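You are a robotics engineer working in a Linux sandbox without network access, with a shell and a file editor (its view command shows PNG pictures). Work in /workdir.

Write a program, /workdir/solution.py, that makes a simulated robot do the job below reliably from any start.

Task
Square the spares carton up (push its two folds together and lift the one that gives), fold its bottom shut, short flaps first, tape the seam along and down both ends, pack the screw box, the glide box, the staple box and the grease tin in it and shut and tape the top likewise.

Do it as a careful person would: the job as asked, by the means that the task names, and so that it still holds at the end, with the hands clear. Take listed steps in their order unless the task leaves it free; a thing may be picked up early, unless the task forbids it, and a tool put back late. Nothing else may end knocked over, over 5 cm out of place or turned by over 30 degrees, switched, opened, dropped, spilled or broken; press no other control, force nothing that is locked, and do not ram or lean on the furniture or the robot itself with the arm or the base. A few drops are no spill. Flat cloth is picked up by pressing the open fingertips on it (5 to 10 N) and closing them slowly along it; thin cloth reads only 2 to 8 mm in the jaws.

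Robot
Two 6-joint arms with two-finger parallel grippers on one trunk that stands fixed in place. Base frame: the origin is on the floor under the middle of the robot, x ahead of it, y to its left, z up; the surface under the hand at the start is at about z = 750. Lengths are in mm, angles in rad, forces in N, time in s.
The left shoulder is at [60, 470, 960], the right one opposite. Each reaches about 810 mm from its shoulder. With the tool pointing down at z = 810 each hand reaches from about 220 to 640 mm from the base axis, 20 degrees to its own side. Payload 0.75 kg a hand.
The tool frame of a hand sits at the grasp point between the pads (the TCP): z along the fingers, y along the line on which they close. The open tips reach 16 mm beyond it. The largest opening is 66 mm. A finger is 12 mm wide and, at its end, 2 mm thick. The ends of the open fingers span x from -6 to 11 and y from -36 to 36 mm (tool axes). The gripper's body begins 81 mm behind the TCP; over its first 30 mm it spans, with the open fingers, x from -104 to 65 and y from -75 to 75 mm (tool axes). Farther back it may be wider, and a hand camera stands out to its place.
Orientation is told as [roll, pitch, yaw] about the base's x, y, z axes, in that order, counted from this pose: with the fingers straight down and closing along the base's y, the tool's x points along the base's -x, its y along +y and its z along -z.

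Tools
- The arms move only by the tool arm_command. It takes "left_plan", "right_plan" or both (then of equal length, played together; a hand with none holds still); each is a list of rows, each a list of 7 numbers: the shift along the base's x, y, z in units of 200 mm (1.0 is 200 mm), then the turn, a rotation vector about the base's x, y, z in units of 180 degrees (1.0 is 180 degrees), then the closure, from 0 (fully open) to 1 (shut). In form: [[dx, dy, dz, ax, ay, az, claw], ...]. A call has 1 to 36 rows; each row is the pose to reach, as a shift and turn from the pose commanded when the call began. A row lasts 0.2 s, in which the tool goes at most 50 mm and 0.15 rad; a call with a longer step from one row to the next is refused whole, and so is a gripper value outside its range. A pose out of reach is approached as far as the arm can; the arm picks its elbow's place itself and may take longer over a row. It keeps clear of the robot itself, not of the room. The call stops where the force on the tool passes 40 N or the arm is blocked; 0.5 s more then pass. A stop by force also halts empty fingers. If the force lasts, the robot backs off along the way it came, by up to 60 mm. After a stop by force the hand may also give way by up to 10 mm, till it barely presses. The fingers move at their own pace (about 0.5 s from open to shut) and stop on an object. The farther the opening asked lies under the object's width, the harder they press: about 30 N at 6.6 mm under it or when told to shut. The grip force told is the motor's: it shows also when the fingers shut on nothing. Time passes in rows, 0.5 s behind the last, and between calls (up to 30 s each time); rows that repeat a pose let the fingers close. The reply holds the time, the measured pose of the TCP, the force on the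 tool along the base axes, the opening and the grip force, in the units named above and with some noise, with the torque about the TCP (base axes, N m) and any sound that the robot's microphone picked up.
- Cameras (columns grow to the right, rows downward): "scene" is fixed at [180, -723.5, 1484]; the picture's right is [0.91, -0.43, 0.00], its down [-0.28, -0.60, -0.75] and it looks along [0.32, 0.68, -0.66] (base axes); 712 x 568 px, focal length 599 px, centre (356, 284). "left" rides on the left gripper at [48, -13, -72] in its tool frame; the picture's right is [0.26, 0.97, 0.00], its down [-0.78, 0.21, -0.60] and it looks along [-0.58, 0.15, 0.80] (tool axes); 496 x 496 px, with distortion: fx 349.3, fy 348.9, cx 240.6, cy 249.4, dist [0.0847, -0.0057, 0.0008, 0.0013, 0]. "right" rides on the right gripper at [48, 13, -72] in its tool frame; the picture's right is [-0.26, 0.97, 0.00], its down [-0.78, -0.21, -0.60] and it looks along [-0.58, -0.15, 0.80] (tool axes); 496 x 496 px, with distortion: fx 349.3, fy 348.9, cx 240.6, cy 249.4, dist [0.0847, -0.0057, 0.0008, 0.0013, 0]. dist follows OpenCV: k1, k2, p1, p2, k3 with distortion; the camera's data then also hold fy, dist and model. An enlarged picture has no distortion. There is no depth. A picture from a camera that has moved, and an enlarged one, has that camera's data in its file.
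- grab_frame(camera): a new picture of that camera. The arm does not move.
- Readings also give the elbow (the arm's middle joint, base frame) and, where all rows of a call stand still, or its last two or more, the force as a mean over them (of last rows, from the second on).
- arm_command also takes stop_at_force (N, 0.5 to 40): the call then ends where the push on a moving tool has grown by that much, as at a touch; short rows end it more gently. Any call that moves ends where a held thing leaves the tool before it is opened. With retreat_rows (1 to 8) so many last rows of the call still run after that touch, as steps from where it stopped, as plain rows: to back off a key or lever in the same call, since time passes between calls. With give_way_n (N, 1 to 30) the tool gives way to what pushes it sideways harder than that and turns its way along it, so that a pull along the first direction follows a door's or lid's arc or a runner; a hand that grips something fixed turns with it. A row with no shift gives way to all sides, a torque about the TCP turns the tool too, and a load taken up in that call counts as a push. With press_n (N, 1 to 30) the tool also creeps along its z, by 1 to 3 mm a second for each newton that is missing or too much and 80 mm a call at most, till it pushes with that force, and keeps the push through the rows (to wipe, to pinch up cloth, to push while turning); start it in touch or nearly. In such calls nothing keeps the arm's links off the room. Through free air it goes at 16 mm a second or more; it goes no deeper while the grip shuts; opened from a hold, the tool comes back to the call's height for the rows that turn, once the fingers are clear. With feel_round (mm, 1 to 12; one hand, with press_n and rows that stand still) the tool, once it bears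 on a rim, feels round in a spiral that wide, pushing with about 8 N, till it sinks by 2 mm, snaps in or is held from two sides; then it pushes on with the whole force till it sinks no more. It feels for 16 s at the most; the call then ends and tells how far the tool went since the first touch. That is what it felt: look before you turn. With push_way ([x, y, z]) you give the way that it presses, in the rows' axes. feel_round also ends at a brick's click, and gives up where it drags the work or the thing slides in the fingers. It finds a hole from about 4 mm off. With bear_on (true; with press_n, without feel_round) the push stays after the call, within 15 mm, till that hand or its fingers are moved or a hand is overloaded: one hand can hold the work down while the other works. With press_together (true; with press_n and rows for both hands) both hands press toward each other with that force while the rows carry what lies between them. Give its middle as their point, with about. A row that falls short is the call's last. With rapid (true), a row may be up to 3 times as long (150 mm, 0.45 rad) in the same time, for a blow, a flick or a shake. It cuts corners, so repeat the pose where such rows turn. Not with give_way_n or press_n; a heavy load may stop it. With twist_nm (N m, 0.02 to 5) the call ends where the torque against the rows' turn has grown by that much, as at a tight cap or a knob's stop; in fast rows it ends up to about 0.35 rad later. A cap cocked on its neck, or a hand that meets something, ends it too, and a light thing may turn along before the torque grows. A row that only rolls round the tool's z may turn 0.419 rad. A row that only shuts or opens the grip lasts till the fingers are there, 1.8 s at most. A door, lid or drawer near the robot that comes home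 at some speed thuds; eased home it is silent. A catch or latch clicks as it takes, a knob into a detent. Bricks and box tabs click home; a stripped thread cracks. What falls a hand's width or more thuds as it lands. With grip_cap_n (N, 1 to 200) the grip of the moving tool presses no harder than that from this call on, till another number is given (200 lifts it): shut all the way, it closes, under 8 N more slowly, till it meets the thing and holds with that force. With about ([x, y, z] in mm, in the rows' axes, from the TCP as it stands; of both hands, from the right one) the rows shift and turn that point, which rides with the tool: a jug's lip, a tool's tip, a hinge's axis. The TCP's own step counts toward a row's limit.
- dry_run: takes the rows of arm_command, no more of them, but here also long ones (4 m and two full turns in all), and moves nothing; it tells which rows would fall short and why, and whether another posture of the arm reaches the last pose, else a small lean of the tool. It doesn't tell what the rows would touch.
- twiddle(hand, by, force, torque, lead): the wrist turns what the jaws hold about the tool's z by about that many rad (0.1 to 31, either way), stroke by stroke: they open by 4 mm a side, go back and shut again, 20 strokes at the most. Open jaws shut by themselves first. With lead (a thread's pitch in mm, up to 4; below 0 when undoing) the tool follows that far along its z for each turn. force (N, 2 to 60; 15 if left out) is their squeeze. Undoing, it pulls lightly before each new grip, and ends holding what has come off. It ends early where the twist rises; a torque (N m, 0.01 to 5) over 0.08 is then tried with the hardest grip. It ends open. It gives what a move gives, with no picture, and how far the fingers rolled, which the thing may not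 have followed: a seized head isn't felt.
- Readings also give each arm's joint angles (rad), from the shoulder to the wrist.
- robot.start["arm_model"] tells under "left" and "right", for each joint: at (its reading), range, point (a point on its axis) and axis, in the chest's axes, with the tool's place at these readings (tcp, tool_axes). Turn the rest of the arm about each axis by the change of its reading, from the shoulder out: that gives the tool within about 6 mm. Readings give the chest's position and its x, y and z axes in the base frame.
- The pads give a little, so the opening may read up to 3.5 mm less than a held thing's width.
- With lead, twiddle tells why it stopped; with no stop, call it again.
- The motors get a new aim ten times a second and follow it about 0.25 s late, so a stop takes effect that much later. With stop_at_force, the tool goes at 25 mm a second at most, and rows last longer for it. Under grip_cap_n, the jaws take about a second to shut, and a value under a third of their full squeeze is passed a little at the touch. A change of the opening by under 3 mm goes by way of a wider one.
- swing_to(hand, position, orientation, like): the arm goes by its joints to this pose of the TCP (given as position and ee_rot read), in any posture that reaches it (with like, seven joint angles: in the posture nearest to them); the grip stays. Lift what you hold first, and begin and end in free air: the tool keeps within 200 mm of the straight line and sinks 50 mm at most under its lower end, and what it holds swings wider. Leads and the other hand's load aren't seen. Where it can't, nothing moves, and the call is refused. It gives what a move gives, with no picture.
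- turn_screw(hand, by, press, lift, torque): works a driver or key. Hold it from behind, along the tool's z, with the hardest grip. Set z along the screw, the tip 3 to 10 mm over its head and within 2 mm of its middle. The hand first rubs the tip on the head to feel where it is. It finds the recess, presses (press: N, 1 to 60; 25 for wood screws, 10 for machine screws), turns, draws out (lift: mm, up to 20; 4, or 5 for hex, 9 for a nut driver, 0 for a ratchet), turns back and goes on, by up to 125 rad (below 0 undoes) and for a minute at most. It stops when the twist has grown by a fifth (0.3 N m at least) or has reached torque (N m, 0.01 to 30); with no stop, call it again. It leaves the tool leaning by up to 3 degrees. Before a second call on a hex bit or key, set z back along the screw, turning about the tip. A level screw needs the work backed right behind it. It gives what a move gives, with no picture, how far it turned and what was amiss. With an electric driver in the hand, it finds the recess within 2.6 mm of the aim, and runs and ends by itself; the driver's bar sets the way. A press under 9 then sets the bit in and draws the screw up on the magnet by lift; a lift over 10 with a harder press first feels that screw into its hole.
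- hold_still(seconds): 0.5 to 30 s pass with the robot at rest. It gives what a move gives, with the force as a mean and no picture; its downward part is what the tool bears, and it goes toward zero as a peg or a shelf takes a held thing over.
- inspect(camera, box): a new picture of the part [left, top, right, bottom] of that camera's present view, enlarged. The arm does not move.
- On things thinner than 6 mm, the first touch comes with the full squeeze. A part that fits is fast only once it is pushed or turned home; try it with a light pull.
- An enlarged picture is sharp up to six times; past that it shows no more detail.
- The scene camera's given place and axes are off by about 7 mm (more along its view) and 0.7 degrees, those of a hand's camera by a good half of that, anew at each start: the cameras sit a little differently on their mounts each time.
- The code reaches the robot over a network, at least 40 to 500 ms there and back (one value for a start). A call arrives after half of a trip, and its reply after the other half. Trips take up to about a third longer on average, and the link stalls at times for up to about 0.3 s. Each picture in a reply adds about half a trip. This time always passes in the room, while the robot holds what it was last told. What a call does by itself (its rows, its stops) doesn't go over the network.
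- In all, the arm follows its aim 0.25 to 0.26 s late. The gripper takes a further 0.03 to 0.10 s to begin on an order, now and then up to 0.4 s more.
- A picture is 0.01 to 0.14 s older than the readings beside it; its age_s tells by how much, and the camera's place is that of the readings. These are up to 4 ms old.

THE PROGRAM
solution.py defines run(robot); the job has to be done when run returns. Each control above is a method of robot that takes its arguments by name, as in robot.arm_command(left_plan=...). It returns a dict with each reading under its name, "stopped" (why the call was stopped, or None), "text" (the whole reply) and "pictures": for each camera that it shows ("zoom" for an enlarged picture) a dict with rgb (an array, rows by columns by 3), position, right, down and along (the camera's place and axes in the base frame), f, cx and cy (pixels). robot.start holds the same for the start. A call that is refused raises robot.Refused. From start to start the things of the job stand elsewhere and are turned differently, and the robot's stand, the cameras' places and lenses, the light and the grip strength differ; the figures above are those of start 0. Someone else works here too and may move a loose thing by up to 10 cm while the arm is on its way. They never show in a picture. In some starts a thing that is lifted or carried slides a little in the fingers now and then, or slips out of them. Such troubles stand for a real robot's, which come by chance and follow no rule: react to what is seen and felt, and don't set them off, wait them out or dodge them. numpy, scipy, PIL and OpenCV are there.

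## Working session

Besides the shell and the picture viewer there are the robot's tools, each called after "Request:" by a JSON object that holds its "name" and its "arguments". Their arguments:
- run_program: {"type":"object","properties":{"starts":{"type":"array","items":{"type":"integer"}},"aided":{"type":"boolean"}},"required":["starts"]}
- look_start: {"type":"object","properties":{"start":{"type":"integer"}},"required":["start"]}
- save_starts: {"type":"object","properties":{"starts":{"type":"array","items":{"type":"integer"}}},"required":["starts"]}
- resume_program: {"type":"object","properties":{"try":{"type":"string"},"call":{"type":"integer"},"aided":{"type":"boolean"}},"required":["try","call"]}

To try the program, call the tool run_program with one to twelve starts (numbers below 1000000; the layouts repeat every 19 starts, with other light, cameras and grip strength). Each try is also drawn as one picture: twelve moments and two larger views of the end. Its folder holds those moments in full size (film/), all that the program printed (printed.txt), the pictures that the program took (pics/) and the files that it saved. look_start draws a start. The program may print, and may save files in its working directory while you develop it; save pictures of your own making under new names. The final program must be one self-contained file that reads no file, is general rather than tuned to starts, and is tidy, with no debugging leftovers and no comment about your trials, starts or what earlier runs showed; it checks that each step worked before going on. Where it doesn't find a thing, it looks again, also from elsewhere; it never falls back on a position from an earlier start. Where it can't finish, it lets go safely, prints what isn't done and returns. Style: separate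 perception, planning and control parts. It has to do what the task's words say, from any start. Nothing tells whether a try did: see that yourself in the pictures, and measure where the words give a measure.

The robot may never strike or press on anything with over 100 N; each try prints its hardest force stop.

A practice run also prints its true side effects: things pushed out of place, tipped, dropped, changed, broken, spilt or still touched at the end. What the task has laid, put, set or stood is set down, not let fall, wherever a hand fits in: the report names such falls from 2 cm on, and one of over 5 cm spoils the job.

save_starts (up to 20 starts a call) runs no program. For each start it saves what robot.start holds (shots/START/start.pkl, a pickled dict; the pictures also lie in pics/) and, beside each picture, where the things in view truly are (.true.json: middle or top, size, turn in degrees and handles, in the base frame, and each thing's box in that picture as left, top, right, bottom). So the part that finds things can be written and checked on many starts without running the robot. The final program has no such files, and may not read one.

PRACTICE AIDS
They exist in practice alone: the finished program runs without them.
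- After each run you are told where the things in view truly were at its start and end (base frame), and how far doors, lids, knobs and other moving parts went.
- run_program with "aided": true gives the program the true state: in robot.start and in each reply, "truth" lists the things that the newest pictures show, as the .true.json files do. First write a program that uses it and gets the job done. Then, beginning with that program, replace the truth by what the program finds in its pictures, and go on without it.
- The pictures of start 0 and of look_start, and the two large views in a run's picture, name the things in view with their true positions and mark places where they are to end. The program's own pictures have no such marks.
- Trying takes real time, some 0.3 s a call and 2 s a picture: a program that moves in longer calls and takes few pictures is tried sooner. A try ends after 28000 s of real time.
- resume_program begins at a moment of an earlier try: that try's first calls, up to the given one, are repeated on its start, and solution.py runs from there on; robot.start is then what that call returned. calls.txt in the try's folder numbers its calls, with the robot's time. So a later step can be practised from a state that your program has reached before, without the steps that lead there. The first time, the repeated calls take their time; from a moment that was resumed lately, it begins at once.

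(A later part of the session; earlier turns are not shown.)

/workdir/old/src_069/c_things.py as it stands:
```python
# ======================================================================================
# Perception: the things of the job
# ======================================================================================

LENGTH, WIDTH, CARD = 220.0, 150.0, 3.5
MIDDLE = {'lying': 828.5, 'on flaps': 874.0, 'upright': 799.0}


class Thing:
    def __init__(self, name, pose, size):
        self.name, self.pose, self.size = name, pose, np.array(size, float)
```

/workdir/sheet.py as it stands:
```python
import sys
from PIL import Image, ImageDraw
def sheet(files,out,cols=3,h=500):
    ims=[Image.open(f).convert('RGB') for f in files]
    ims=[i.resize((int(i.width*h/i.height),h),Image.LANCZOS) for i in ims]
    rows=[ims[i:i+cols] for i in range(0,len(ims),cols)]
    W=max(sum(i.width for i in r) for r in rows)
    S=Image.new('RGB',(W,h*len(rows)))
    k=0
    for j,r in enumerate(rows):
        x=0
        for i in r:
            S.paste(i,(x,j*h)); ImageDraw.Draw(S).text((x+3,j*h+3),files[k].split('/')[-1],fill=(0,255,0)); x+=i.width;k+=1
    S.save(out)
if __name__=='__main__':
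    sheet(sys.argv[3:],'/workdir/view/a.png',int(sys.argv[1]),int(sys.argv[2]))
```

View /workdir/view/a.png

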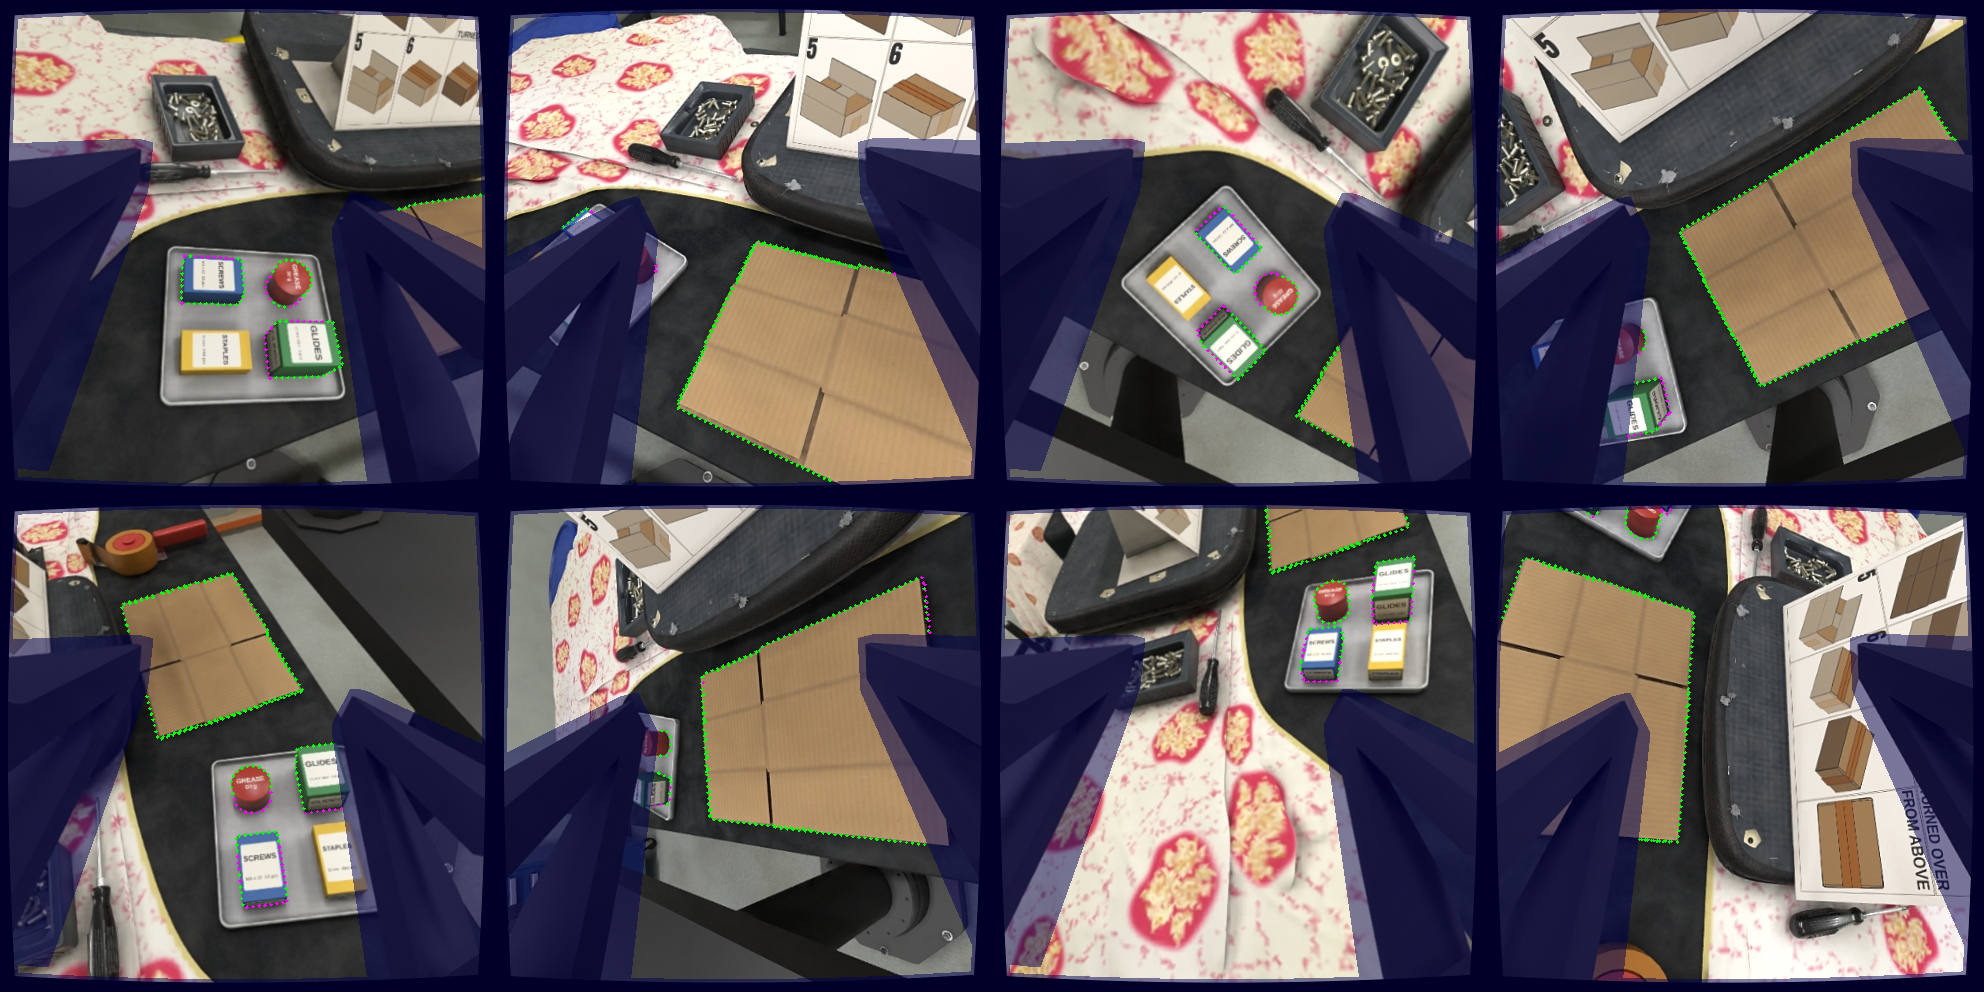

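```bash
cd /workdir && ls -la . src dev old old/src_069 && wc -l src/* dev/* && cat b.sh l.sh v.sh
```

```text
.:
total 144
drwxr-xr-x 12 agent agent  4096 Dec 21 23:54 .
drwxr-xr-x 22 root  root   4096 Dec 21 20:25 ..
drwxr-xr-x  2 agent agent  4096 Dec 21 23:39 __pycache__
drwxr-xr-x  2 agent agent  4096 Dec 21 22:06 an
-rwxr-xr-x  1 agent agent   103 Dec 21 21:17 b.sh
drwxr-xr-x  2 agent agent  4096 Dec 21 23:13 dev
-rwxr-xr-x  1 agent agent   307 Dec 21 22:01 l.sh
-rw-r--r--  1 agent agent  2824 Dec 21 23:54 lib.py
-rw-r--r--  1 agent agent  2056 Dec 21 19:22 off.py
drwxr-xr-x  3 agent agent  4096 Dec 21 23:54 old
-rw-r--r--  1 agent agent  1435 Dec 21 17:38 ortho.py
drwxr-xr-x  2 agent agent  4096 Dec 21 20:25 pics
drwxr-xr-x 78 agent agent  4096 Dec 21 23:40 runs
-rw-r--r--  1 agent agent   670 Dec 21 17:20 sheet.py
drwxr-xr-x 21 agent agent  4096 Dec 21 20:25 shots
-rw-r--r--  1 agent agent 60640 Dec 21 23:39 solution.py
drwxr-xr-x  2 agent agent  4096 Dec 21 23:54 src
drwxr-xr-x  3 agent agent  4096 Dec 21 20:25 start0
-rwxr-xr-x  1 agent agent   316 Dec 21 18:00 v.sh
drwxr-xr-x  2 agent agent  4096 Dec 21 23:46 view

dev:
total 172
drwxr-xr-x  2 agent agent 4096 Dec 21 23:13 .
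drwxr-xr-x 12 agent agent 4096 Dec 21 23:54 ..
-rw-r--r--  1 agent agent  686 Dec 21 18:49 box.py
-rw-r--r--  1 agent agent 1432 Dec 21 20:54 c1.py
-rw-r--r--  1 agent agent  851 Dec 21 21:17 c2.py
-rw-r--r--  1 agent agent 7073 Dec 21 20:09 core.py
-rw-r--r--  1 agent agent 3102 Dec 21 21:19 dbg.py
-rw-r--r--  1 agent agent 1364 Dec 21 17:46 e1.py
-rw-r--r--  1 agent agent 1481 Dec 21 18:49 e10.py
-rw-r--r--  1 agent agent 1482 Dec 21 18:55 e11.py
-rw-r--r--  1 agent agent 1557 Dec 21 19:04 e12.py
-rw-r--r--  1 agent agent 1152 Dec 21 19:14 e13.py
-rw-r--r--  1 agent agent 1275 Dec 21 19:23 e14.py
-rw-r--r--  1 agent agent  800 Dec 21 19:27 e15.py
-rw-r--r--  1 agent agent 1098 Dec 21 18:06 e2.py
-rw-r--r--  1 agent agent 1474 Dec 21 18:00 e3.py
-rw-r--r--  1 agent agent 2432 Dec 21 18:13 e4.py
-rw-r--r--  1 agent agent  996 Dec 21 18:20 e5.py
-rw-r--r--  1 agent agent 1435 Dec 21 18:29 e6.py
-rw-r--r--  1 agent agent 1897 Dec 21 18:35 e7.py
-rw-r--r--  1 agent agent 4199 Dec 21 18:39 e8.py
-rw-r--r--  1 agent agent 1941 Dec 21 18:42 e9.py
-rw-r--r--  1 agent agent 1077 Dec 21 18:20 gunlib.py
-rw-r--r--  1 agent agent 1312 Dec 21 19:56 j1.py
-rw-r--r--  1 agent agent 1144 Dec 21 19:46 k1.py
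-rw-r--r--  1 agent agent 1055 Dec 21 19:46 k2.py
-rw-r--r--  1 agent agent 1264 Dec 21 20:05 k3.py
-rw-r--r--  1 agent agent 1309 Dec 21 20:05 k4.py
-rw-r--r--  1 agent agent 1580 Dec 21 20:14 k5.py
-rw-r--r--  1 agent agent  950 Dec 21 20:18 k6.py
-rw-r--r--  1 agent agent 1632 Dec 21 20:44 k7.py
-rw-r--r--  1 agent agent 2478 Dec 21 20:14 kin.py
-rw-r--r--  1 agent agent 2490 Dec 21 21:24 s1.py
-rw-r--r--  1 agent agent 1998 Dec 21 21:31 s2.py
-rw-r--r--  1 agent agent  387 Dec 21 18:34 sq.py
-rw-r--r--  1 agent agent 6122 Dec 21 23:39 t.py
-rw-r--r--  1 agent agent 2736 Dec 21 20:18 tape.py
-rw-r--r--  1 agent agent 1024 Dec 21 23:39 x1.py
-rw-r--r--  1 agent agent 1986 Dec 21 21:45 x2.py
-rw-r--r--  1 agent agent  853 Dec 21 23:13 x_tape.py

old:
total 12
drwxr-xr-x  3 agent agent 4096 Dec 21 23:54 .
drwxr-xr-x 12 agent agent 4096 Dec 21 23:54 ..
drwxr-xr-x  2 agent agent 4096 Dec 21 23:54 src_069

old/src_069:
total 68
drwxr-xr-x 2 agent agent  4096 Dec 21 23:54 .
drwxr-xr-x 3 agent agent  4096 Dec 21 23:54 ..
-rw-r--r-- 1 agent agent  5827 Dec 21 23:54 a_geometry.py
-rw-r--r-- 1 agent agent  6652 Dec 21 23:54 b_camera.py
-rw-r--r-- 1 agent agent   453 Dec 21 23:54 c_things.py
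-rw-r--r-- 1 agent agent  7954 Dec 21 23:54 e_arms.py
-rw-r--r-- 1 agent agent 14893 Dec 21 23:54 f_plan.py
-rw-r--r-- 1 agent agent 14613 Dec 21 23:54 g_job.py

src:
total 84
drwxr-xr-x  2 agent agent  4096 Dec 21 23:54 .
drwxr-xr-x 12 agent agent  4096 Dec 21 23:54 ..
-rw-r--r--  1 agent agent  5832 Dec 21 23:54 a_geometry.py
-rw-r--r--  1 agent agent  9192 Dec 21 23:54 b_camera.py
-rw-r--r--  1 agent agent 12354 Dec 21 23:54 c_things.py
-rw-r--r--  1 agent agent  7954 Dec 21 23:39 e_arms.py
-rw-r--r--  1 agent agent 14907 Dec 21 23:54 f_plan.py
-rw-r--r--  1 agent agent 14613 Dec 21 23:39 g_job.py
   172 src/a_geometry.py
   171 src/b_camera.py
   258 src/c_things.py
   153 src/e_arms.py
   290 src/f_plan.py
   267 src/g_job.py
    10 dev/box.py
    22 dev/c1.py
    15 dev/c2.py
   175 dev/core.py
    60 dev/dbg.py
    29 dev/e1.py
    20 dev/e10.py
    28 dev/e11.py
    23 dev/e12.py
    18 dev/e13.py
    29 dev/e14.py
    20 dev/e15.py
    20 dev/e2.py
    24 dev/e3.py
    42 dev/e4.py
    16 dev/e5.py
    22 dev/e6.py
    29 dev/e7.py
    64 dev/e8.py
    31 dev/e9.py
    18 dev/gunlib.py
    23 dev/j1.py
    17 dev/k1.py
    12 dev/k2.py
    18 dev/k3.py
    22 dev/k4.py
    28 dev/k5.py
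    24 dev/k6.py
    29 dev/k7.py
    53 dev/kin.py
    33 dev/s1.py
    25 dev/s2.py
     7 dev/sq.py
    81 dev/t.py
    38 dev/tape.py
    20 dev/x1.py
    24 dev/x2.py
    12 dev/x_tape.py
  2492 total
#!/bin/bash
cd /workdir; cat src/*.py dev/dbg.py "$@" > solution.py; python3 -m py_compile solution.py
#!/bin/bash
# l.sh [lines] : logs of the last run, all starts
cd /workdir; n=$(ls runs | tail -1 | cut -d_ -f1); for d in runs/${n}_*; do echo "== $d $(tail -1 $d/calls.txt | cut -c1-30)"; grep -v '^CAL' $d/log.txt | tail -n ${1:-999} | cut -c1-${W:-170}; tail -n 4 $d/printed.txt | cut -c1-200; done; date
#!/bin/bash
# v.sh cols height [glob] : log and sheet of the last run
cd /workdir; d=${D:-$(ls -d runs/* | tail -1)}; echo $d; cat $d/log.txt | cut -c1-${W:-330}; tail -n 8 $d/printed.txt | cut -c1-300
rm -f view/a.png; f=$(ls $d/${3:-v*}.jpg 2>/dev/null); [ -n "$f" ] && python3 sheet.py ${1:-4} ${2:-380} $f; date
```

```bash
cd /workdir && cat src/a_geometry.py src/b_camera.py
```

```text
import copy
import math
from types import SimpleNamespace

import cv2
import numpy as np
from scipy.spatial.transform import Rotation

# ======================================================================================
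# Geometry. Lengths are in mm; angles are in degrees, but for joints and rotation vectors.
# ======================================================================================

X, Y, Z = np.eye(3)
TABLE = 750.0
TOOL_DOWN = np.diag([-1.0, 1.0, -1.0])
SIDES = ('left', 'right')
END = {'left': -1, 'right': 1}


class Trouble(Exception):
    """A step has not worked."""


def vec(*values):
    return np.array(values, float)


def unit(v):
    return np.asarray(v, float) / np.linalg.norm(v, axis=-1, keepdims=True)


def sin(degrees):
    return math.sin(math.radians(degrees))


def cos(degrees):
    return math.cos(math.radians(degrees))


def bearing(v):
    return math.degrees(math.atan2(v[1], v[0]))


def wrap(degrees, period=360):
    return (degrees + period / 2) % period - period / 2


def spin(vector):
    return cv2.Rodrigues(np.asarray(vector, float))[0]


def turn(axis, degrees):
    return spin(unit(axis) * math.radians(degrees))


def rotvec(R):
    return Rotation.from_matrix(R).as_rotvec()


def aim(z, y):
    """Tool axes with the fingers along z that close as nearly along y as they can."""
    z = unit(z)
    x = unit(np.cross(y, z))
    return np.column_stack([x, np.cross(z, x), z])


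class Pose:
    def __init__(self, p=(0, 0, 0), R=np.eye(3)):
        self.p, self.R = np.array(p, float), np.array(R, float)

    def __matmul__(self, other):
        if isinstance(other, Pose):
            return Pose(self.p + self.R @ other.p, self.R @ other.R)
        return np.asarray(other, float) @ self.R.T + self.p

    def __add__(self, shift):
        return Pose(self.p + shift, self.R)

    def __sub__(self, shift):
        return Pose(self.p - shift, self.R)

    @property
    def yaw(self):
        return bearing(self.R[:, 0])

    def inv(self):
        return Pose(-self.R.T @ self.p, self.R.T)

    def turned(self, axis, degrees, about):
        Q = turn(axis, degrees)
        return Pose(about + Q @ (self.p - about), Q @ self.R)

    def toward(self, other, share):
        return Pose(self.p + share * (other.p - self.p), spin(share * rotvec(other.R @ self.R.T)) @ self.R)

    def gap(self, other):
        return np.linalg.norm(other.p - self.p), np.linalg.norm(rotvec(other.R @ self.R.T))


def level(x, y, z, yaw):
    return Pose((x, y, z), turn(Z, yaw))


def tool_with(spot, at, R):
    """The tool pose with axes R that has this spot of the tool at this place."""
    return Pose(at - R @ np.asarray(spot, float), R)


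# ======================================================================================
# Arm model
# ======================================================================================

SHOULDER = {'left': vec(60, 470, 960), 'right': vec(60, -470, 960)}
UPPER_ARM, FOREARM, HAND = math.hypot(59.5, 300), 300.0, 199.7
STIFFNESS = vec(72, 480, 420, 36, 75, 12)
JOINT_RANGE = np.array([[-3.05, 3.05], [-1.815, 1.22], [0.035, 3.1], [-3.05, 3.05], [-1.83, 2.2], [-3.05, 3.05]])


def forward(side, q):
    m = END[side]
    upper = spin(m * q[0] * Z) @ spin(q[1] * Y)
    fore = upper @ spin((q[2] - math.pi / 2) * Y)
    L = fore @ spin(m * q[3] * X) @ spin(q[4] * Y) @ spin(m * q[5] * X)
    wrist = SHOULDER[side] + upper @ vec(59.5, 0, 300) + FOREARM * fore[:, 0]
    return Pose(wrist + HAND * L[:, 0], np.column_stack([-L[:, 2], L[:, 1], L[:, 0]]))


def stretch(side, pose):
    return np.linalg.norm(pose.p - HAND * pose.R[:, 2] - SHOULDER[side])


def within_reach(side, pose, most=603.0):
    arm = pose.p - HAND * pose.R[:, 2] - SHOULDER[side]
    return pose - arm * max(0, 1 - most / np.linalg.norm(arm))


def posture(side, pose, flipped=False):
    """The joint angles, elbow up, that come nearest to this pose; a flipped wrist is bent the other way."""
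    w = within_reach(side, pose).p - HAND * pose.R[:, 2] - SHOULDER[side]
    d = np.linalg.norm(w)
    waist, rise = math.atan2(w[1], w[0]), math.asin(w[2] / d)
    upper = rise + math.acos((UPPER_ARM ** 2 + d * d - FOREARM ** 2) / (2 * UPPER_ARM * d))
    fore = math.acos((FOREARM ** 2 + d * d - UPPER_ARM ** 2) / (2 * FOREARM * d)) - rise
    lean = math.atan2(300, 59.5) - upper
    W = (spin(waist * Z) @ spin(fore * Y)).T @ np.column_stack([pose.R[:, 2], pose.R[:, 1], -pose.R[:, 0]])
    s, m = -1 if flipped else 1, END[side]
    roll, pitch = math.atan2(s * W[1, 0], -s * W[2, 0]), s * math.acos(np.clip(W[0, 0], -1, 1))
    return vec(m * waist, lean, fore - lean + math.pi / 2, m * roll, pitch, m * math.atan2(s * W[0, 1], s * W[0, 2]))


def leeway(side, pose, flipped=False):
    """How far, in rad, this pose is from a joint's stop, a straight wrist and a straight elbow."""
    q = posture(side, pose, flipped)
    stops = np.min(np.minimum(q - JOINT_RANGE[:, 0], JOINT_RANGE[:, 1] - q))
    return min(stops, abs(q[4]) - 0.1, (603 - stretch(side, pose)) / 100)


def pushing(side, pose, force, spot=(0, 0, 0)):
    """The command under which the soft arm, held at this pose, pushes with this force at this spot of the tool."""
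    q = posture(side, pose)
    at = forward(side, q) @ spot
    torque = vec(*((forward(side, q + 1e-4 * e) @ spot - at) @ force / 0.1 for e in np.eye(6)))
    q = q + torque / STIFFNESS
    return forward(side, np.r_[q[0], min(q[1], JOINT_RANGE[1, 1]), max(q[2], 0.3), q[3:]])


def by_joints(side, start, end, flipped=False, n=12):
    """Way points on a straight line whose turns are those of an even run of the joints."""
    a, b = posture(side, start, flipped), posture(side, end, flipped)
    return [Pose(start.p + s * (end.p - start.p), forward(side, a + s * (b - a)).R) for s in np.linspace(0, 1, n + 1)[1:]]


# ======================================================================================
# Perception: cameras and their calibration
# ======================================================================================

# For each colour: its hue, by how much that may differ, and its least saturation.
COLOURS = {'card': (33, 11, 0.27), 'orange': (32, 9, 0.56), 'red': (3, 11, 0.45),
           'yellow': (46, 8, 0.5), 'green': (133, 30, 0.3), 'blue': (217, 16, 0.4)}
FINGER_SHAPE = np.array([(x, y, z) for xs, ys, z in (((-4, 10), (-1, 3), 17), ((-23, 30), (-1, 22), -55)) for x in xs for y in ys], float)


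def read_pose(reply, side):
    R = Rotation.from_euler('xyz', reply[side + '_ee_rot']).as_matrix() @ TOOL_DOWN
    return Pose(reply[side + '_position'], R)


def joint_angles(reply, side):
    return np.delete(np.array(reply[side + '_joint angles'], float), 2)


def camera_pose(data):
    """A camera's pose: x right, y down, z along the view."""
    return Pose(data['position'], Rotation.from_matrix(np.column_stack([data['right'], data['down'], data['along']])).as_matrix())


def sample(image, pixels):
    """The image's values at these places, and 0 outside it."""
    places = np.nan_to_num(pixels, nan=-9.0).clip(-9, 9999).astype(np.float32).reshape(-1, 2)
    places = np.resize(places, (len(places) // 1024 + 1, 1024, 2))
    return cv2.remap(image, places, None, cv2.INTER_LINEAR).ravel()[:pixels.size // 2].reshape(pixels.shape[:-1])


def fill(image, corners, value=1):
    cv2.fillConvexPoly(image, np.round(8 * cv2.convexHull(corners.clip(-3e3, 3e3).astype(np.float32))).astype(np.int32), value, shift=3)


class Picture:
    """A hand camera's picture without its distortion. Clear marks where neither a finger nor the frame is."""

    def __init__(self, data, side, joints, opening):
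        self.side, self.joints, self.opening = side, joints, opening
        self.focal, self.centre = vec(data['f'], data.get('fy', data['f'])), vec(data['cx'], data['cy']) - 0.5
        lens = np.array([[self.focal[0], 0, self.centre[0]], [0, self.focal[1], self.centre[1]], [0, 0, 1]])
        dist = np.array(data['dist'] if data.get('dist') is not None else np.zeros(5), float)
        self.rgb = cv2.undistort(np.ascontiguousarray(data['rgb'][:, :, :3]), lens, dist)
        self.framed = cv2.undistort(np.ones(self.rgb.shape[:2], np.float32), lens, dist) > 0.99
        self.eye = self.clear = None
        self.cast, self.paints = np.ones(3, np.float32), {}

    def place(self, hand, eye, cast):
        self.eye, self.cast, self.paints = eye, cast, {}
        clear = self.framed.astype(np.uint8)
        for way in (-1, 1):
            fill(clear, self.project(hand @ ((FINGER_SHAPE + (0, self.opening / 2, 0)) * (1, way, 1)), nearest=3), 0)
        self.clear = cv2.erode(clear, np.ones((7, 7), np.uint8), borderValue=0).astype(np.float32)

    def project(self, points, nearest=None):
        """Pixel places of points in the base frame; NaN for those behind the camera, unless they are to count as nearest."""
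        q = (np.asarray(points, float) - self.eye.p) @ self.eye.R
        depth = np.maximum(q[..., 2:], nearest) if nearest else np.where(q[..., 2:] > 10, q[..., 2:], np.nan)
        return q[..., :2] / depth * self.focal + self.centre

    def sight(self, pixels):
        """Directions through these pixels, in the camera's axes."""
        return unit(np.c_[(pixels - self.centre) / self.focal, np.ones(len(pixels))])

    def paint(self, colour):
        """How surely each pixel has this colour, and how much of it."""
        if colour not in self.paints:
            rgb = cv2.GaussianBlur(self.rgb.astype(np.float32), (0, 0), 0.6) / self.cast
            hue, saturation, value = cv2.split(cv2.cvtColor(rgb, cv2.COLOR_RGB2HSV))
            wanted, leeway_of_hue, least = COLOURS[colour]
            amount = saturation * value
            right_hue = np.clip(1.5 - np.abs(wrap(hue - wanted)) / (leeway_of_hue + 70 / (amount + 4)), 0, 0.7) / 0.7
            sure = right_hue * np.clip(0.5 + (saturation - least) / 0.12, 0, 1) * np.clip(amount / 4 - 1, 0, 1)
            self.paints[colour] = sure.astype(np.float32), (amount * right_hue).astype(np.float32)
        return self.paints[colour]


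class Calibration:
    """The zero errors of the joints, and the mounting errors and colour casts of the hands' cameras."""

    SPREAD = np.tile(np.r_[np.radians([1.2, 0.35, 0.35, 3, 2, 4]), 3, 3, 8, np.radians([0.4] * 3)], 2)

    def __init__(self, start):
        self.errors = np.zeros(24)
        self.mount = {side: read_pose(start, side).inv() @ camera_pose(start['pictures'][side]) for side in SIDES}
        self.cast = {side: np.ones(3, np.float32) for side in SIDES}

    def zero(self, side):
        return self.errors[12 * SIDES.index(side):][:6]

    def hand(self, side, joints):
        return forward(side, joints + self.zero(side))

    def eye(self, picture):
        seat = self.errors[12 * SIDES.index(picture.side) + 6:]
        return self.hand(picture.side, picture.joints) @ self.mount[picture.side] @ Pose(seat[:3], spin(seat[3:6]))

    def place(self, picture):
        picture.place(self.hand(picture.side, picture.joints), self.eye(picture), self.cast[picture.side])
        return picture

    @staticmethod
    def _features(picture):
        grey = cv2.cvtColor(picture.rgb, cv2.COLOR_RGB2GRAY)
        grey = (255 * (grey / 255.0) ** 0.7).astype(np.uint8)
        spots, looks = cv2.SIFT_create(2500, contrastThreshold=0.015).detectAndCompute(grey, picture.clear.astype(np.uint8))
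        if looks is None or len(spots) < 2:
            return np.zeros((2, 3)) + Z, np.zeros((2, 128), np.float32)
        return picture.sight(np.array([s.pt for s in spots]) - 0.25), np.sqrt(looks / looks.sum(1, keepdims=True))

    @staticmethod
    def _skew(base, u, v):
        """The angle by which two rays from the ends of a base line miss each other."""
        spread = np.sum(np.cross(base, u) ** 2 + np.cross(base, v) ** 2, -1)
        return np.sum(base * np.cross(u, v), -1) / np.sqrt(spread + 1e-9)

    def _match(self, first, second, features_1, features_2):
        likeness = features_1[1] @ features_2[1].T
        best, back = likeness.argmax(1), likeness.argmax(0)
        distance = np.sqrt(np.maximum(2 + 2 * np.partition(-likeness, 1, axis=1)[:, :2], 0))
        sure = np.flatnonzero((back[best] == np.arange(len(best))) & (distance[:, 0] < 0.78 * distance[:, 1]))
        u, v = features_1[0][sure], features_2[0][best[sure]]
        skew = self._skew(second.eye.p - first.eye.p, u @ first.eye.R.T, v @ second.eye.R.T)
        near = (np.abs(skew) < 0.1) & (np.linalg.norm(u - v, axis=1) > 0.01)
        u, v = u[near], v[near]
        if len(u) >= 12:
            _, fits = cv2.findEssentialMat(u[:, :2] / u[:, 2:], v[:, :2] / v[:, 2:], np.eye(3), cv2.RANSAC, 0.99, 0.004, 300)
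            if fits is not None and fits.sum() >= 10:
                keep = np.flatnonzero(fits)
                keep = keep[::len(keep) // 60 + 1]
                return u[keep], v[keep]
        return u[:0], v[:0]

    def _balance(self, pictures):
        """Takes the dull, dark parts of the pictures for grey."""
        for side in SIDES:
            pixels = np.concatenate([p.rgb[::4, ::4].reshape(-1, 3) for p in pictures if p.side == side]).astype(np.float32)
            grey = pixels[(np.ptp(pixels, axis=1) < 0.22 * pixels.max(1)) & (np.abs(pixels[:, 1] - 65) < 40)].mean(0)
            self.cast[side] = grey / grey[1]

    def fit(self, pictures):
        """Fits the errors to what the pictures have in common. Returns how unsure the hands' places remain (mm)."""
        features = [self._features(p) for p in pictures]
        pairs = [(i, j, *self._match(pictures[i], pictures[j], features[i], features[j]))
                 for i in range(len(pictures)) for j in range(i) if pictures[i].eye.gap(pictures[j].eye)[0] > 25]
        first, second = (np.concatenate([np.full(len(p[2]), p[k]) for p in pairs]) for k in (0, 1))
        u, v = (np.concatenate([p[k] for p in pairs]) for k in (2, 3))

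        def misses(x):
            self.errors = x * self.SPREAD
            eyes = [self.eye(p) for p in pictures]
            place, axes = np.array([e.p for e in eyes]), np.array([e.R for e in eyes])
            return 350 * self._skew(place[second] - place[first], np.einsum('nij,nj->ni', axes[first], u),
                                    np.einsum('nij,nj->ni', axes[second], v))

        x, unity = np.zeros(24), np.eye(24)
        for scale in np.r_[np.geomspace(12, 0.5, 12), [0.5] * 4]:
            miss = misses(x)
            slope = np.column_stack([(misses(x + 1e-4 * e) - miss) / 1e-4 for e in unity])
            weighted = slope.T / (4 * scale ** 2 + 4 * miss ** 2)
            sureness = weighted @ slope + unity
            x -= np.linalg.solve(sureness, weighted @ miss + x)
        self.errors = x * self.SPREAD
        self._balance(pictures)
        for picture in pictures:
            self.place(picture)
        doubt = (np.sqrt(np.diag(np.linalg.inv(sureness))) * self.SPREAD).reshape(2, 12)
        return np.linalg.norm(doubt[:, :5] * [500, 500, 350, 200, 200], axis=1).max()
```

```bash
cd /workdir && cat src/c_things.py
```

```text
# ======================================================================================
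# Perception: the shapes of the things, as convex parts of one colour each
# ======================================================================================

LENGTH, WIDTH, CARD = 220.0, 150.0, 3.5
ITEMS = {'glide box': ('green', (70, 52, 55)), 'screw box': ('blue', (75, 50, 35)),
         'staple box': ('yellow', (80, 45, 28)), 'grease tin': ('red', (52, 52, 40))}


def block(size, middle=(0, 0, 0)):
    return np.array([(x, y, z) for x in (-0.5, 0.5) for y in (-0.5, 0.5) for z in (-0.5, 0.5)]) * size + middle


def drum(radius, height, middle=(0, 0, 0)):
    return np.array([(radius * cos(a), radius * sin(a), z) for a in range(0, 360, 15) for z in (-height / 2, height / 2)]) + middle


class Shape:
    """A thing's state holds x, y, the height of what it rests on, its yaw, and what else may change about it.

    Spread tells how far each of these may be from what was guessed; match is the share of its outline that was seen."""

    spread = vec(30, 30, 1.5, 15)
    match = doubt = 0.0

    def __init__(self, *state):
        self.state = vec(*state)

    def like(self, state):
        other = copy.copy(self)
        other.state = np.array(state, float)
        return other

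    def moved(self, pose):
        return self.like([*pose.p[:2], self.state[2], pose.yaw, *self.state[4:]])

    @property
    def pose(self):
        return level(*self.state[:2], self.state[2] + self.size[2] / 2, self.state[3])


class Item(Shape):
    def __init__(self, name, x, y, floor, yaw=0, size=None):
        super().__init__(x, y, floor, yaw)
        self.name, self.round = name, name == 'grease tin'
        self.colour, self.size = ITEMS[name][0], vec(*(size or ITEMS[name][1]))

    def parts(self):
        return [(self.colour, self.pose @ (drum(self.size[0] / 2, self.size[2]) if self.round else block(self.size)))]


class Carton(Shape):
    """The carton, with x along its seam toward the right hand. Where it lies, its upper flaps are those near the robot.

    Its state goes on with the angle between its walls, and those by which the left, right, far and near upper flaps
    are folded in. The lower flaps are all open or all shut."""

    def __init__(self, x, y, yaw, lying, lower_shut, corner=90, flaps=(0, 0, 0, 0)):
        super().__init__(x, y, TABLE, yaw, corner, *flaps)
        self.lying, self.lower_shut = lying, lower_shut

    @property
    def corner(self):
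        return self.state[4]

    @property
    def flaps(self):
        return self.state[5:]

    @property
    def spread(self):
        flat = self.corner < 10
        return vec(30, 30, 1, 15, 1 if flat or self.lower_shut else 6, *[0.3 if flat else 1 if flap > 80 else 8 for flap in self.flaps])

    @property
    def size(self):
        return vec(LENGTH + 2 * CARD, WIDTH + 2 * CARD, WIDTH * sin(self.corner) + 2 * CARD if self.lying else 99.5 if self.lower_shut else 250)

    def with_flaps(self, short, long):
        return self.like([*self.state[:5], short, short, long, long])

    def rolled(self):
        """The carton after its near side has been rolled to the top."""
        if self.lying:
            return Carton(*self.state[[0, 1, 3]], False, self.lower_shut, self.corner)
        return Carton(*self.state[[0, 1, 3]], True, self.flaps.min() > 70)

    def parts(self):
        pose, side = self.pose @ Pose(R=turn(X, 90 * self.lying)), vec(cos(self.corner), sin(self.corner), 0)
        walls = [(-LENGTH / 2 * X, side), (LENGTH / 2 * X, -side), (WIDTH / 2 * side, X), (-WIDTH / 2 * side, -X)]
        parts = []
        for (middle, along), flap, (width, hinge, length) in zip(walls, self.flaps, [(WIDTH, 44.5, 75)] * 2 + [(LENGTH, 48, 77)] * 2):
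            wall = pose @ level(*middle, bearing(along)) @ Pose((0, CARD / 2, 0))
            parts.append(wall @ block((width, CARD, 2 * hinge)))
            for up, angle in ((1, flap), (-1, 90 * self.lower_shut)):
                parts.append(wall @ Pose((0, 0, up * hinge), turn(X, up * angle)) @ block((width - 3, CARD, length), (0, 0, up * length / 2)))
        return [('card', part) for part in parts]


class Gun(Shape):
    """The tape gun on its side; its place is that of its roll. Its own frame lies in the roller, with x toward the nose."""

    ROLL = vec(-105.5, 58, 0)
    PARTS = [('orange', drum(55, 48, ROLL)), ('red', block((125, 22, 32), (-232.5, 33, 0)))]
    size = vec(110, 110, 58)

    @property
    def frame(self):
        return self.pose @ Pose(-self.ROLL)

    def parts(self):
        return [(colour, self.frame @ part) for colour, part in self.PARTS]


class HeldGun(Gun):
    """The gun in a hand; its state is the shift and the turn (in degrees) by which it differs from the hold it should have."""

    spread = vec(6, 1.5, 4, 3, 4, 2)

    def __init__(self, hand, hold):
        super().__init__(*np.zeros(6))
        self.hand, self.usual = hand, hold

    @property
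    def hold(self):
        return Pose(self.usual.p + self.state[:3], spin(np.radians(self.state[3:])) @ self.usual.R)

    @property
    def frame(self):
        return self.hand @ self.hold.inv()


# ======================================================================================
# Perception: fitting a shape's outline to the pictures
# ======================================================================================

class Outline:
    """Points on a shape's outline where a picture can show it, with the outward direction there."""

    def __init__(self, parts, picture, spacing=6.0):
        self.picture = picture
        covered, first, rows = np.zeros(picture.clear.shape, np.float32), 0, [np.zeros((0, 6))]
        for number, (_, corners) in enumerate(parts):
            pixels = picture.project(corners)
            if np.abs(pixels).max() < 3e3:
                fill(covered, pixels)
                ring = cv2.convexHull(pixels.astype(np.float32), returnPoints=False)[:, 0]
                lengths = np.linalg.norm(pixels[np.roll(ring, -1)] - pixels[ring], axis=1)
                run = np.arange(spacing / 2, lengths.sum(), spacing)
                edge = np.searchsorted(np.cumsum(lengths), run)
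                a, b, share = ring[edge], np.roll(ring, -1)[edge], 1 - (np.cumsum(lengths)[edge] - run) / lengths[edge]
                depths = (corners - picture.eye.p) @ picture.eye.R[:, 2]
                share = share * depths[a] / (share * depths[a] + (1 - share) * depths[b])
                rows.append(np.c_[a + first, b + first, share, unit(pixels[b] - pixels[a])[:, ::-1] * (1, -1), np.full(len(a), number)])
            first += len(corners)
        self.rows = np.concatenate(rows)
        pixels = picture.project(self.points(parts))
        self.rows = self.rows[(sample(covered, pixels + 2.5 * self.outward) < 0.3) & (sample(picture.clear, pixels) > 0.5)]
        self.colours = np.array([colour for colour, _ in parts])[self.rows[:, 5].astype(int)]

    @property
    def outward(self):
        return self.rows[:, 3:5]

    def points(self, parts):
        corners = np.concatenate([part for _, part in parts])
        a, b = corners[self.rows[:, 0].astype(int)], corners[self.rows[:, 1].astype(int)]
        return a + (b - a) * self.rows[:, 2:3]

    def across(self, parts):
        """Where the points lie along their outward directions."""
        return np.sum(self.picture.project(self.points(parts), nearest=10) * self.outward, 1)

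    def paint(self, pixels, kind=0):
        values = np.zeros(pixels.shape[:-1], np.float32)
        for colour in set(self.colours):
            values[self.colours == colour] = sample(self.picture.paint(colour)[kind], pixels[self.colours == colour])
        return values

    def edges(self, parts, reach):
        """How far outside each point its colour ends, in pixels, and how plainly."""
        steps, rows = np.arange(-reach - 4, reach + 5), np.arange(len(self.rows))
        pixels = self.picture.project(self.points(parts))[:, None] + steps[:, None] * self.outward[:, None]
        sure, amount, clear = self.paint(pixels), self.paint(pixels, 1), sample(self.picture.clear, pixels)
        drop = (np.maximum(sure[:, 1:-7], sure[:, 2:-6]) + sure[:, 3:-5]) / 2 - (sure[:, 6:-2] + sure[:, 7:-1] + sure[:, 8:]) / 3
        drop *= clear[:, 7:-1] * clear[:, 2:-6]
        best = np.argmax(drop - 0.3 * np.abs(steps[4:-4]) / reach, axis=1)
        near = best[:, None] + np.arange(1, 7)
        fall = np.maximum(amount[rows[:, None], near] - amount[rows[:, None], near + 1], 0) ** 2 + 1e-6
        return np.sum(fall * (steps[near] + 0.5), 1) / fall.sum(1), np.clip(2 * drop[rows, best] - 0.4, 0, 1)


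def refine(guess, pictures, reaches=(14, 10, 6, 4, 3, 3)):
    """The shape whose outline lies on the edges in the pictures."""
    shape, spread = guess, guess.spread
    unity = np.eye(len(spread))
    for reach in reaches:
        parts = shape.parts()
        outlines = [outline for outline in (Outline(parts, picture) for picture in pictures) if len(outline.rows) > 3]
        if not outlines:
            return guess
        gaps, plain = np.concatenate([outline.edges(parts, reach) for outline in outlines], axis=1)
        places = [np.concatenate([outline.across(moved) for outline in outlines])
                  for moved in [parts] + [shape.like(shape.state + 0.01 * spread * e).parts() for e in unity]]
        slope, x, step = (np.column_stack(places[1:]) - places[0][:, None]) / 0.01, (shape.state - guess.state) / spread, 0 * spread
        for _ in range(4):
            weighted = slope.T * plain / (reach ** 2 / 2 + 4 * (gaps - slope @ step) ** 2)
            sureness = weighted @ slope + unity
            step = np.linalg.solve(sureness, weighted @ gaps - x)
        shape = shape.like(shape.state + step * spread)
    shape.match = np.sum(plain * (np.abs(gaps - slope @ step) < 2.2)) / (len(plain) + 3)
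    shape.doubt = np.linalg.norm((np.sqrt(np.diag(np.linalg.inv(sureness))) * spread)[:2])
    return shape


def search(guess, pictures, yaws, reach=36, step=6):
    """The shape, shifted and turned, that has most of its colour inside its outline and least outside."""
    shifts = np.array([(x, y, 0) for x in range(-reach, reach + 1, step) for y in range(-reach, reach + 1, step)])
    best = (-np.inf, guess)
    for yaw in yaws:
        shape = guess.like(guess.state + yaw * np.eye(len(guess.state))[3])
        parts, total, count = shape.parts(), 0, 10
        for outline in (Outline(parts, picture, 12.0) for picture in pictures):
            pixels = outline.picture.project(outline.points(parts)[:, None] + shifts)
            inner, outer = (outline.paint(pixels + k * outline.outward[:, None]) for k in (-2.0, 5.0))
            clear = sample(outline.picture.clear, pixels)
            inner = np.maximum(inner, outline.paint(pixels - 5.0 * outline.outward[:, None]))
            total, count = total + np.sum(clear * (inner - outer), 0), count + clear.sum(0)
        score = total / count - 2e-4 * np.linalg.norm(shifts, axis=1)
        if score.max() > best[0]:
            best = (score.max(), shape.moved(shape.pose + shifts[score.argmax()]))
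    return best[1]


def spots(colour, z, size, pictures, count=4):
    """The places at this height, within reach, round which the pictures show most of this colour."""
    grid = np.stack([*np.meshgrid(np.arange(60, 680, 5.0), np.arange(-800, 700, 5.0)), np.full((300, 124), z)], -1)
    total, seen = np.zeros(grid.shape[:2], np.float32), 0.3
    for picture in pictures:
        pixels = picture.project(grid)
        total, seen = total + sample(picture.paint(colour)[0] * picture.clear, pixels), seen + sample(picture.clear, pixels)
    share = cv2.GaussianBlur(total / seen, (0, 0), size / 15)
    peaks = (share == cv2.dilate(share, np.ones((9, 9), np.uint8))) & (share > 0.08)
    return grid[peaks][np.argsort(-share[peaks])][:count]


def best_fit(guesses, pictures, yaws, enough=0.6):
    """The first of these guesses that the pictures bear out well, else the best one that they bear out at all."""
    best = None
    for guess in guesses:
        shape = refine(search(guess, pictures, yaws), pictures)
        if shape.match > (best.match if best else enough) and shape.doubt < 4:
            best = shape
            if best.match > 0.8:
                break
    return best
```

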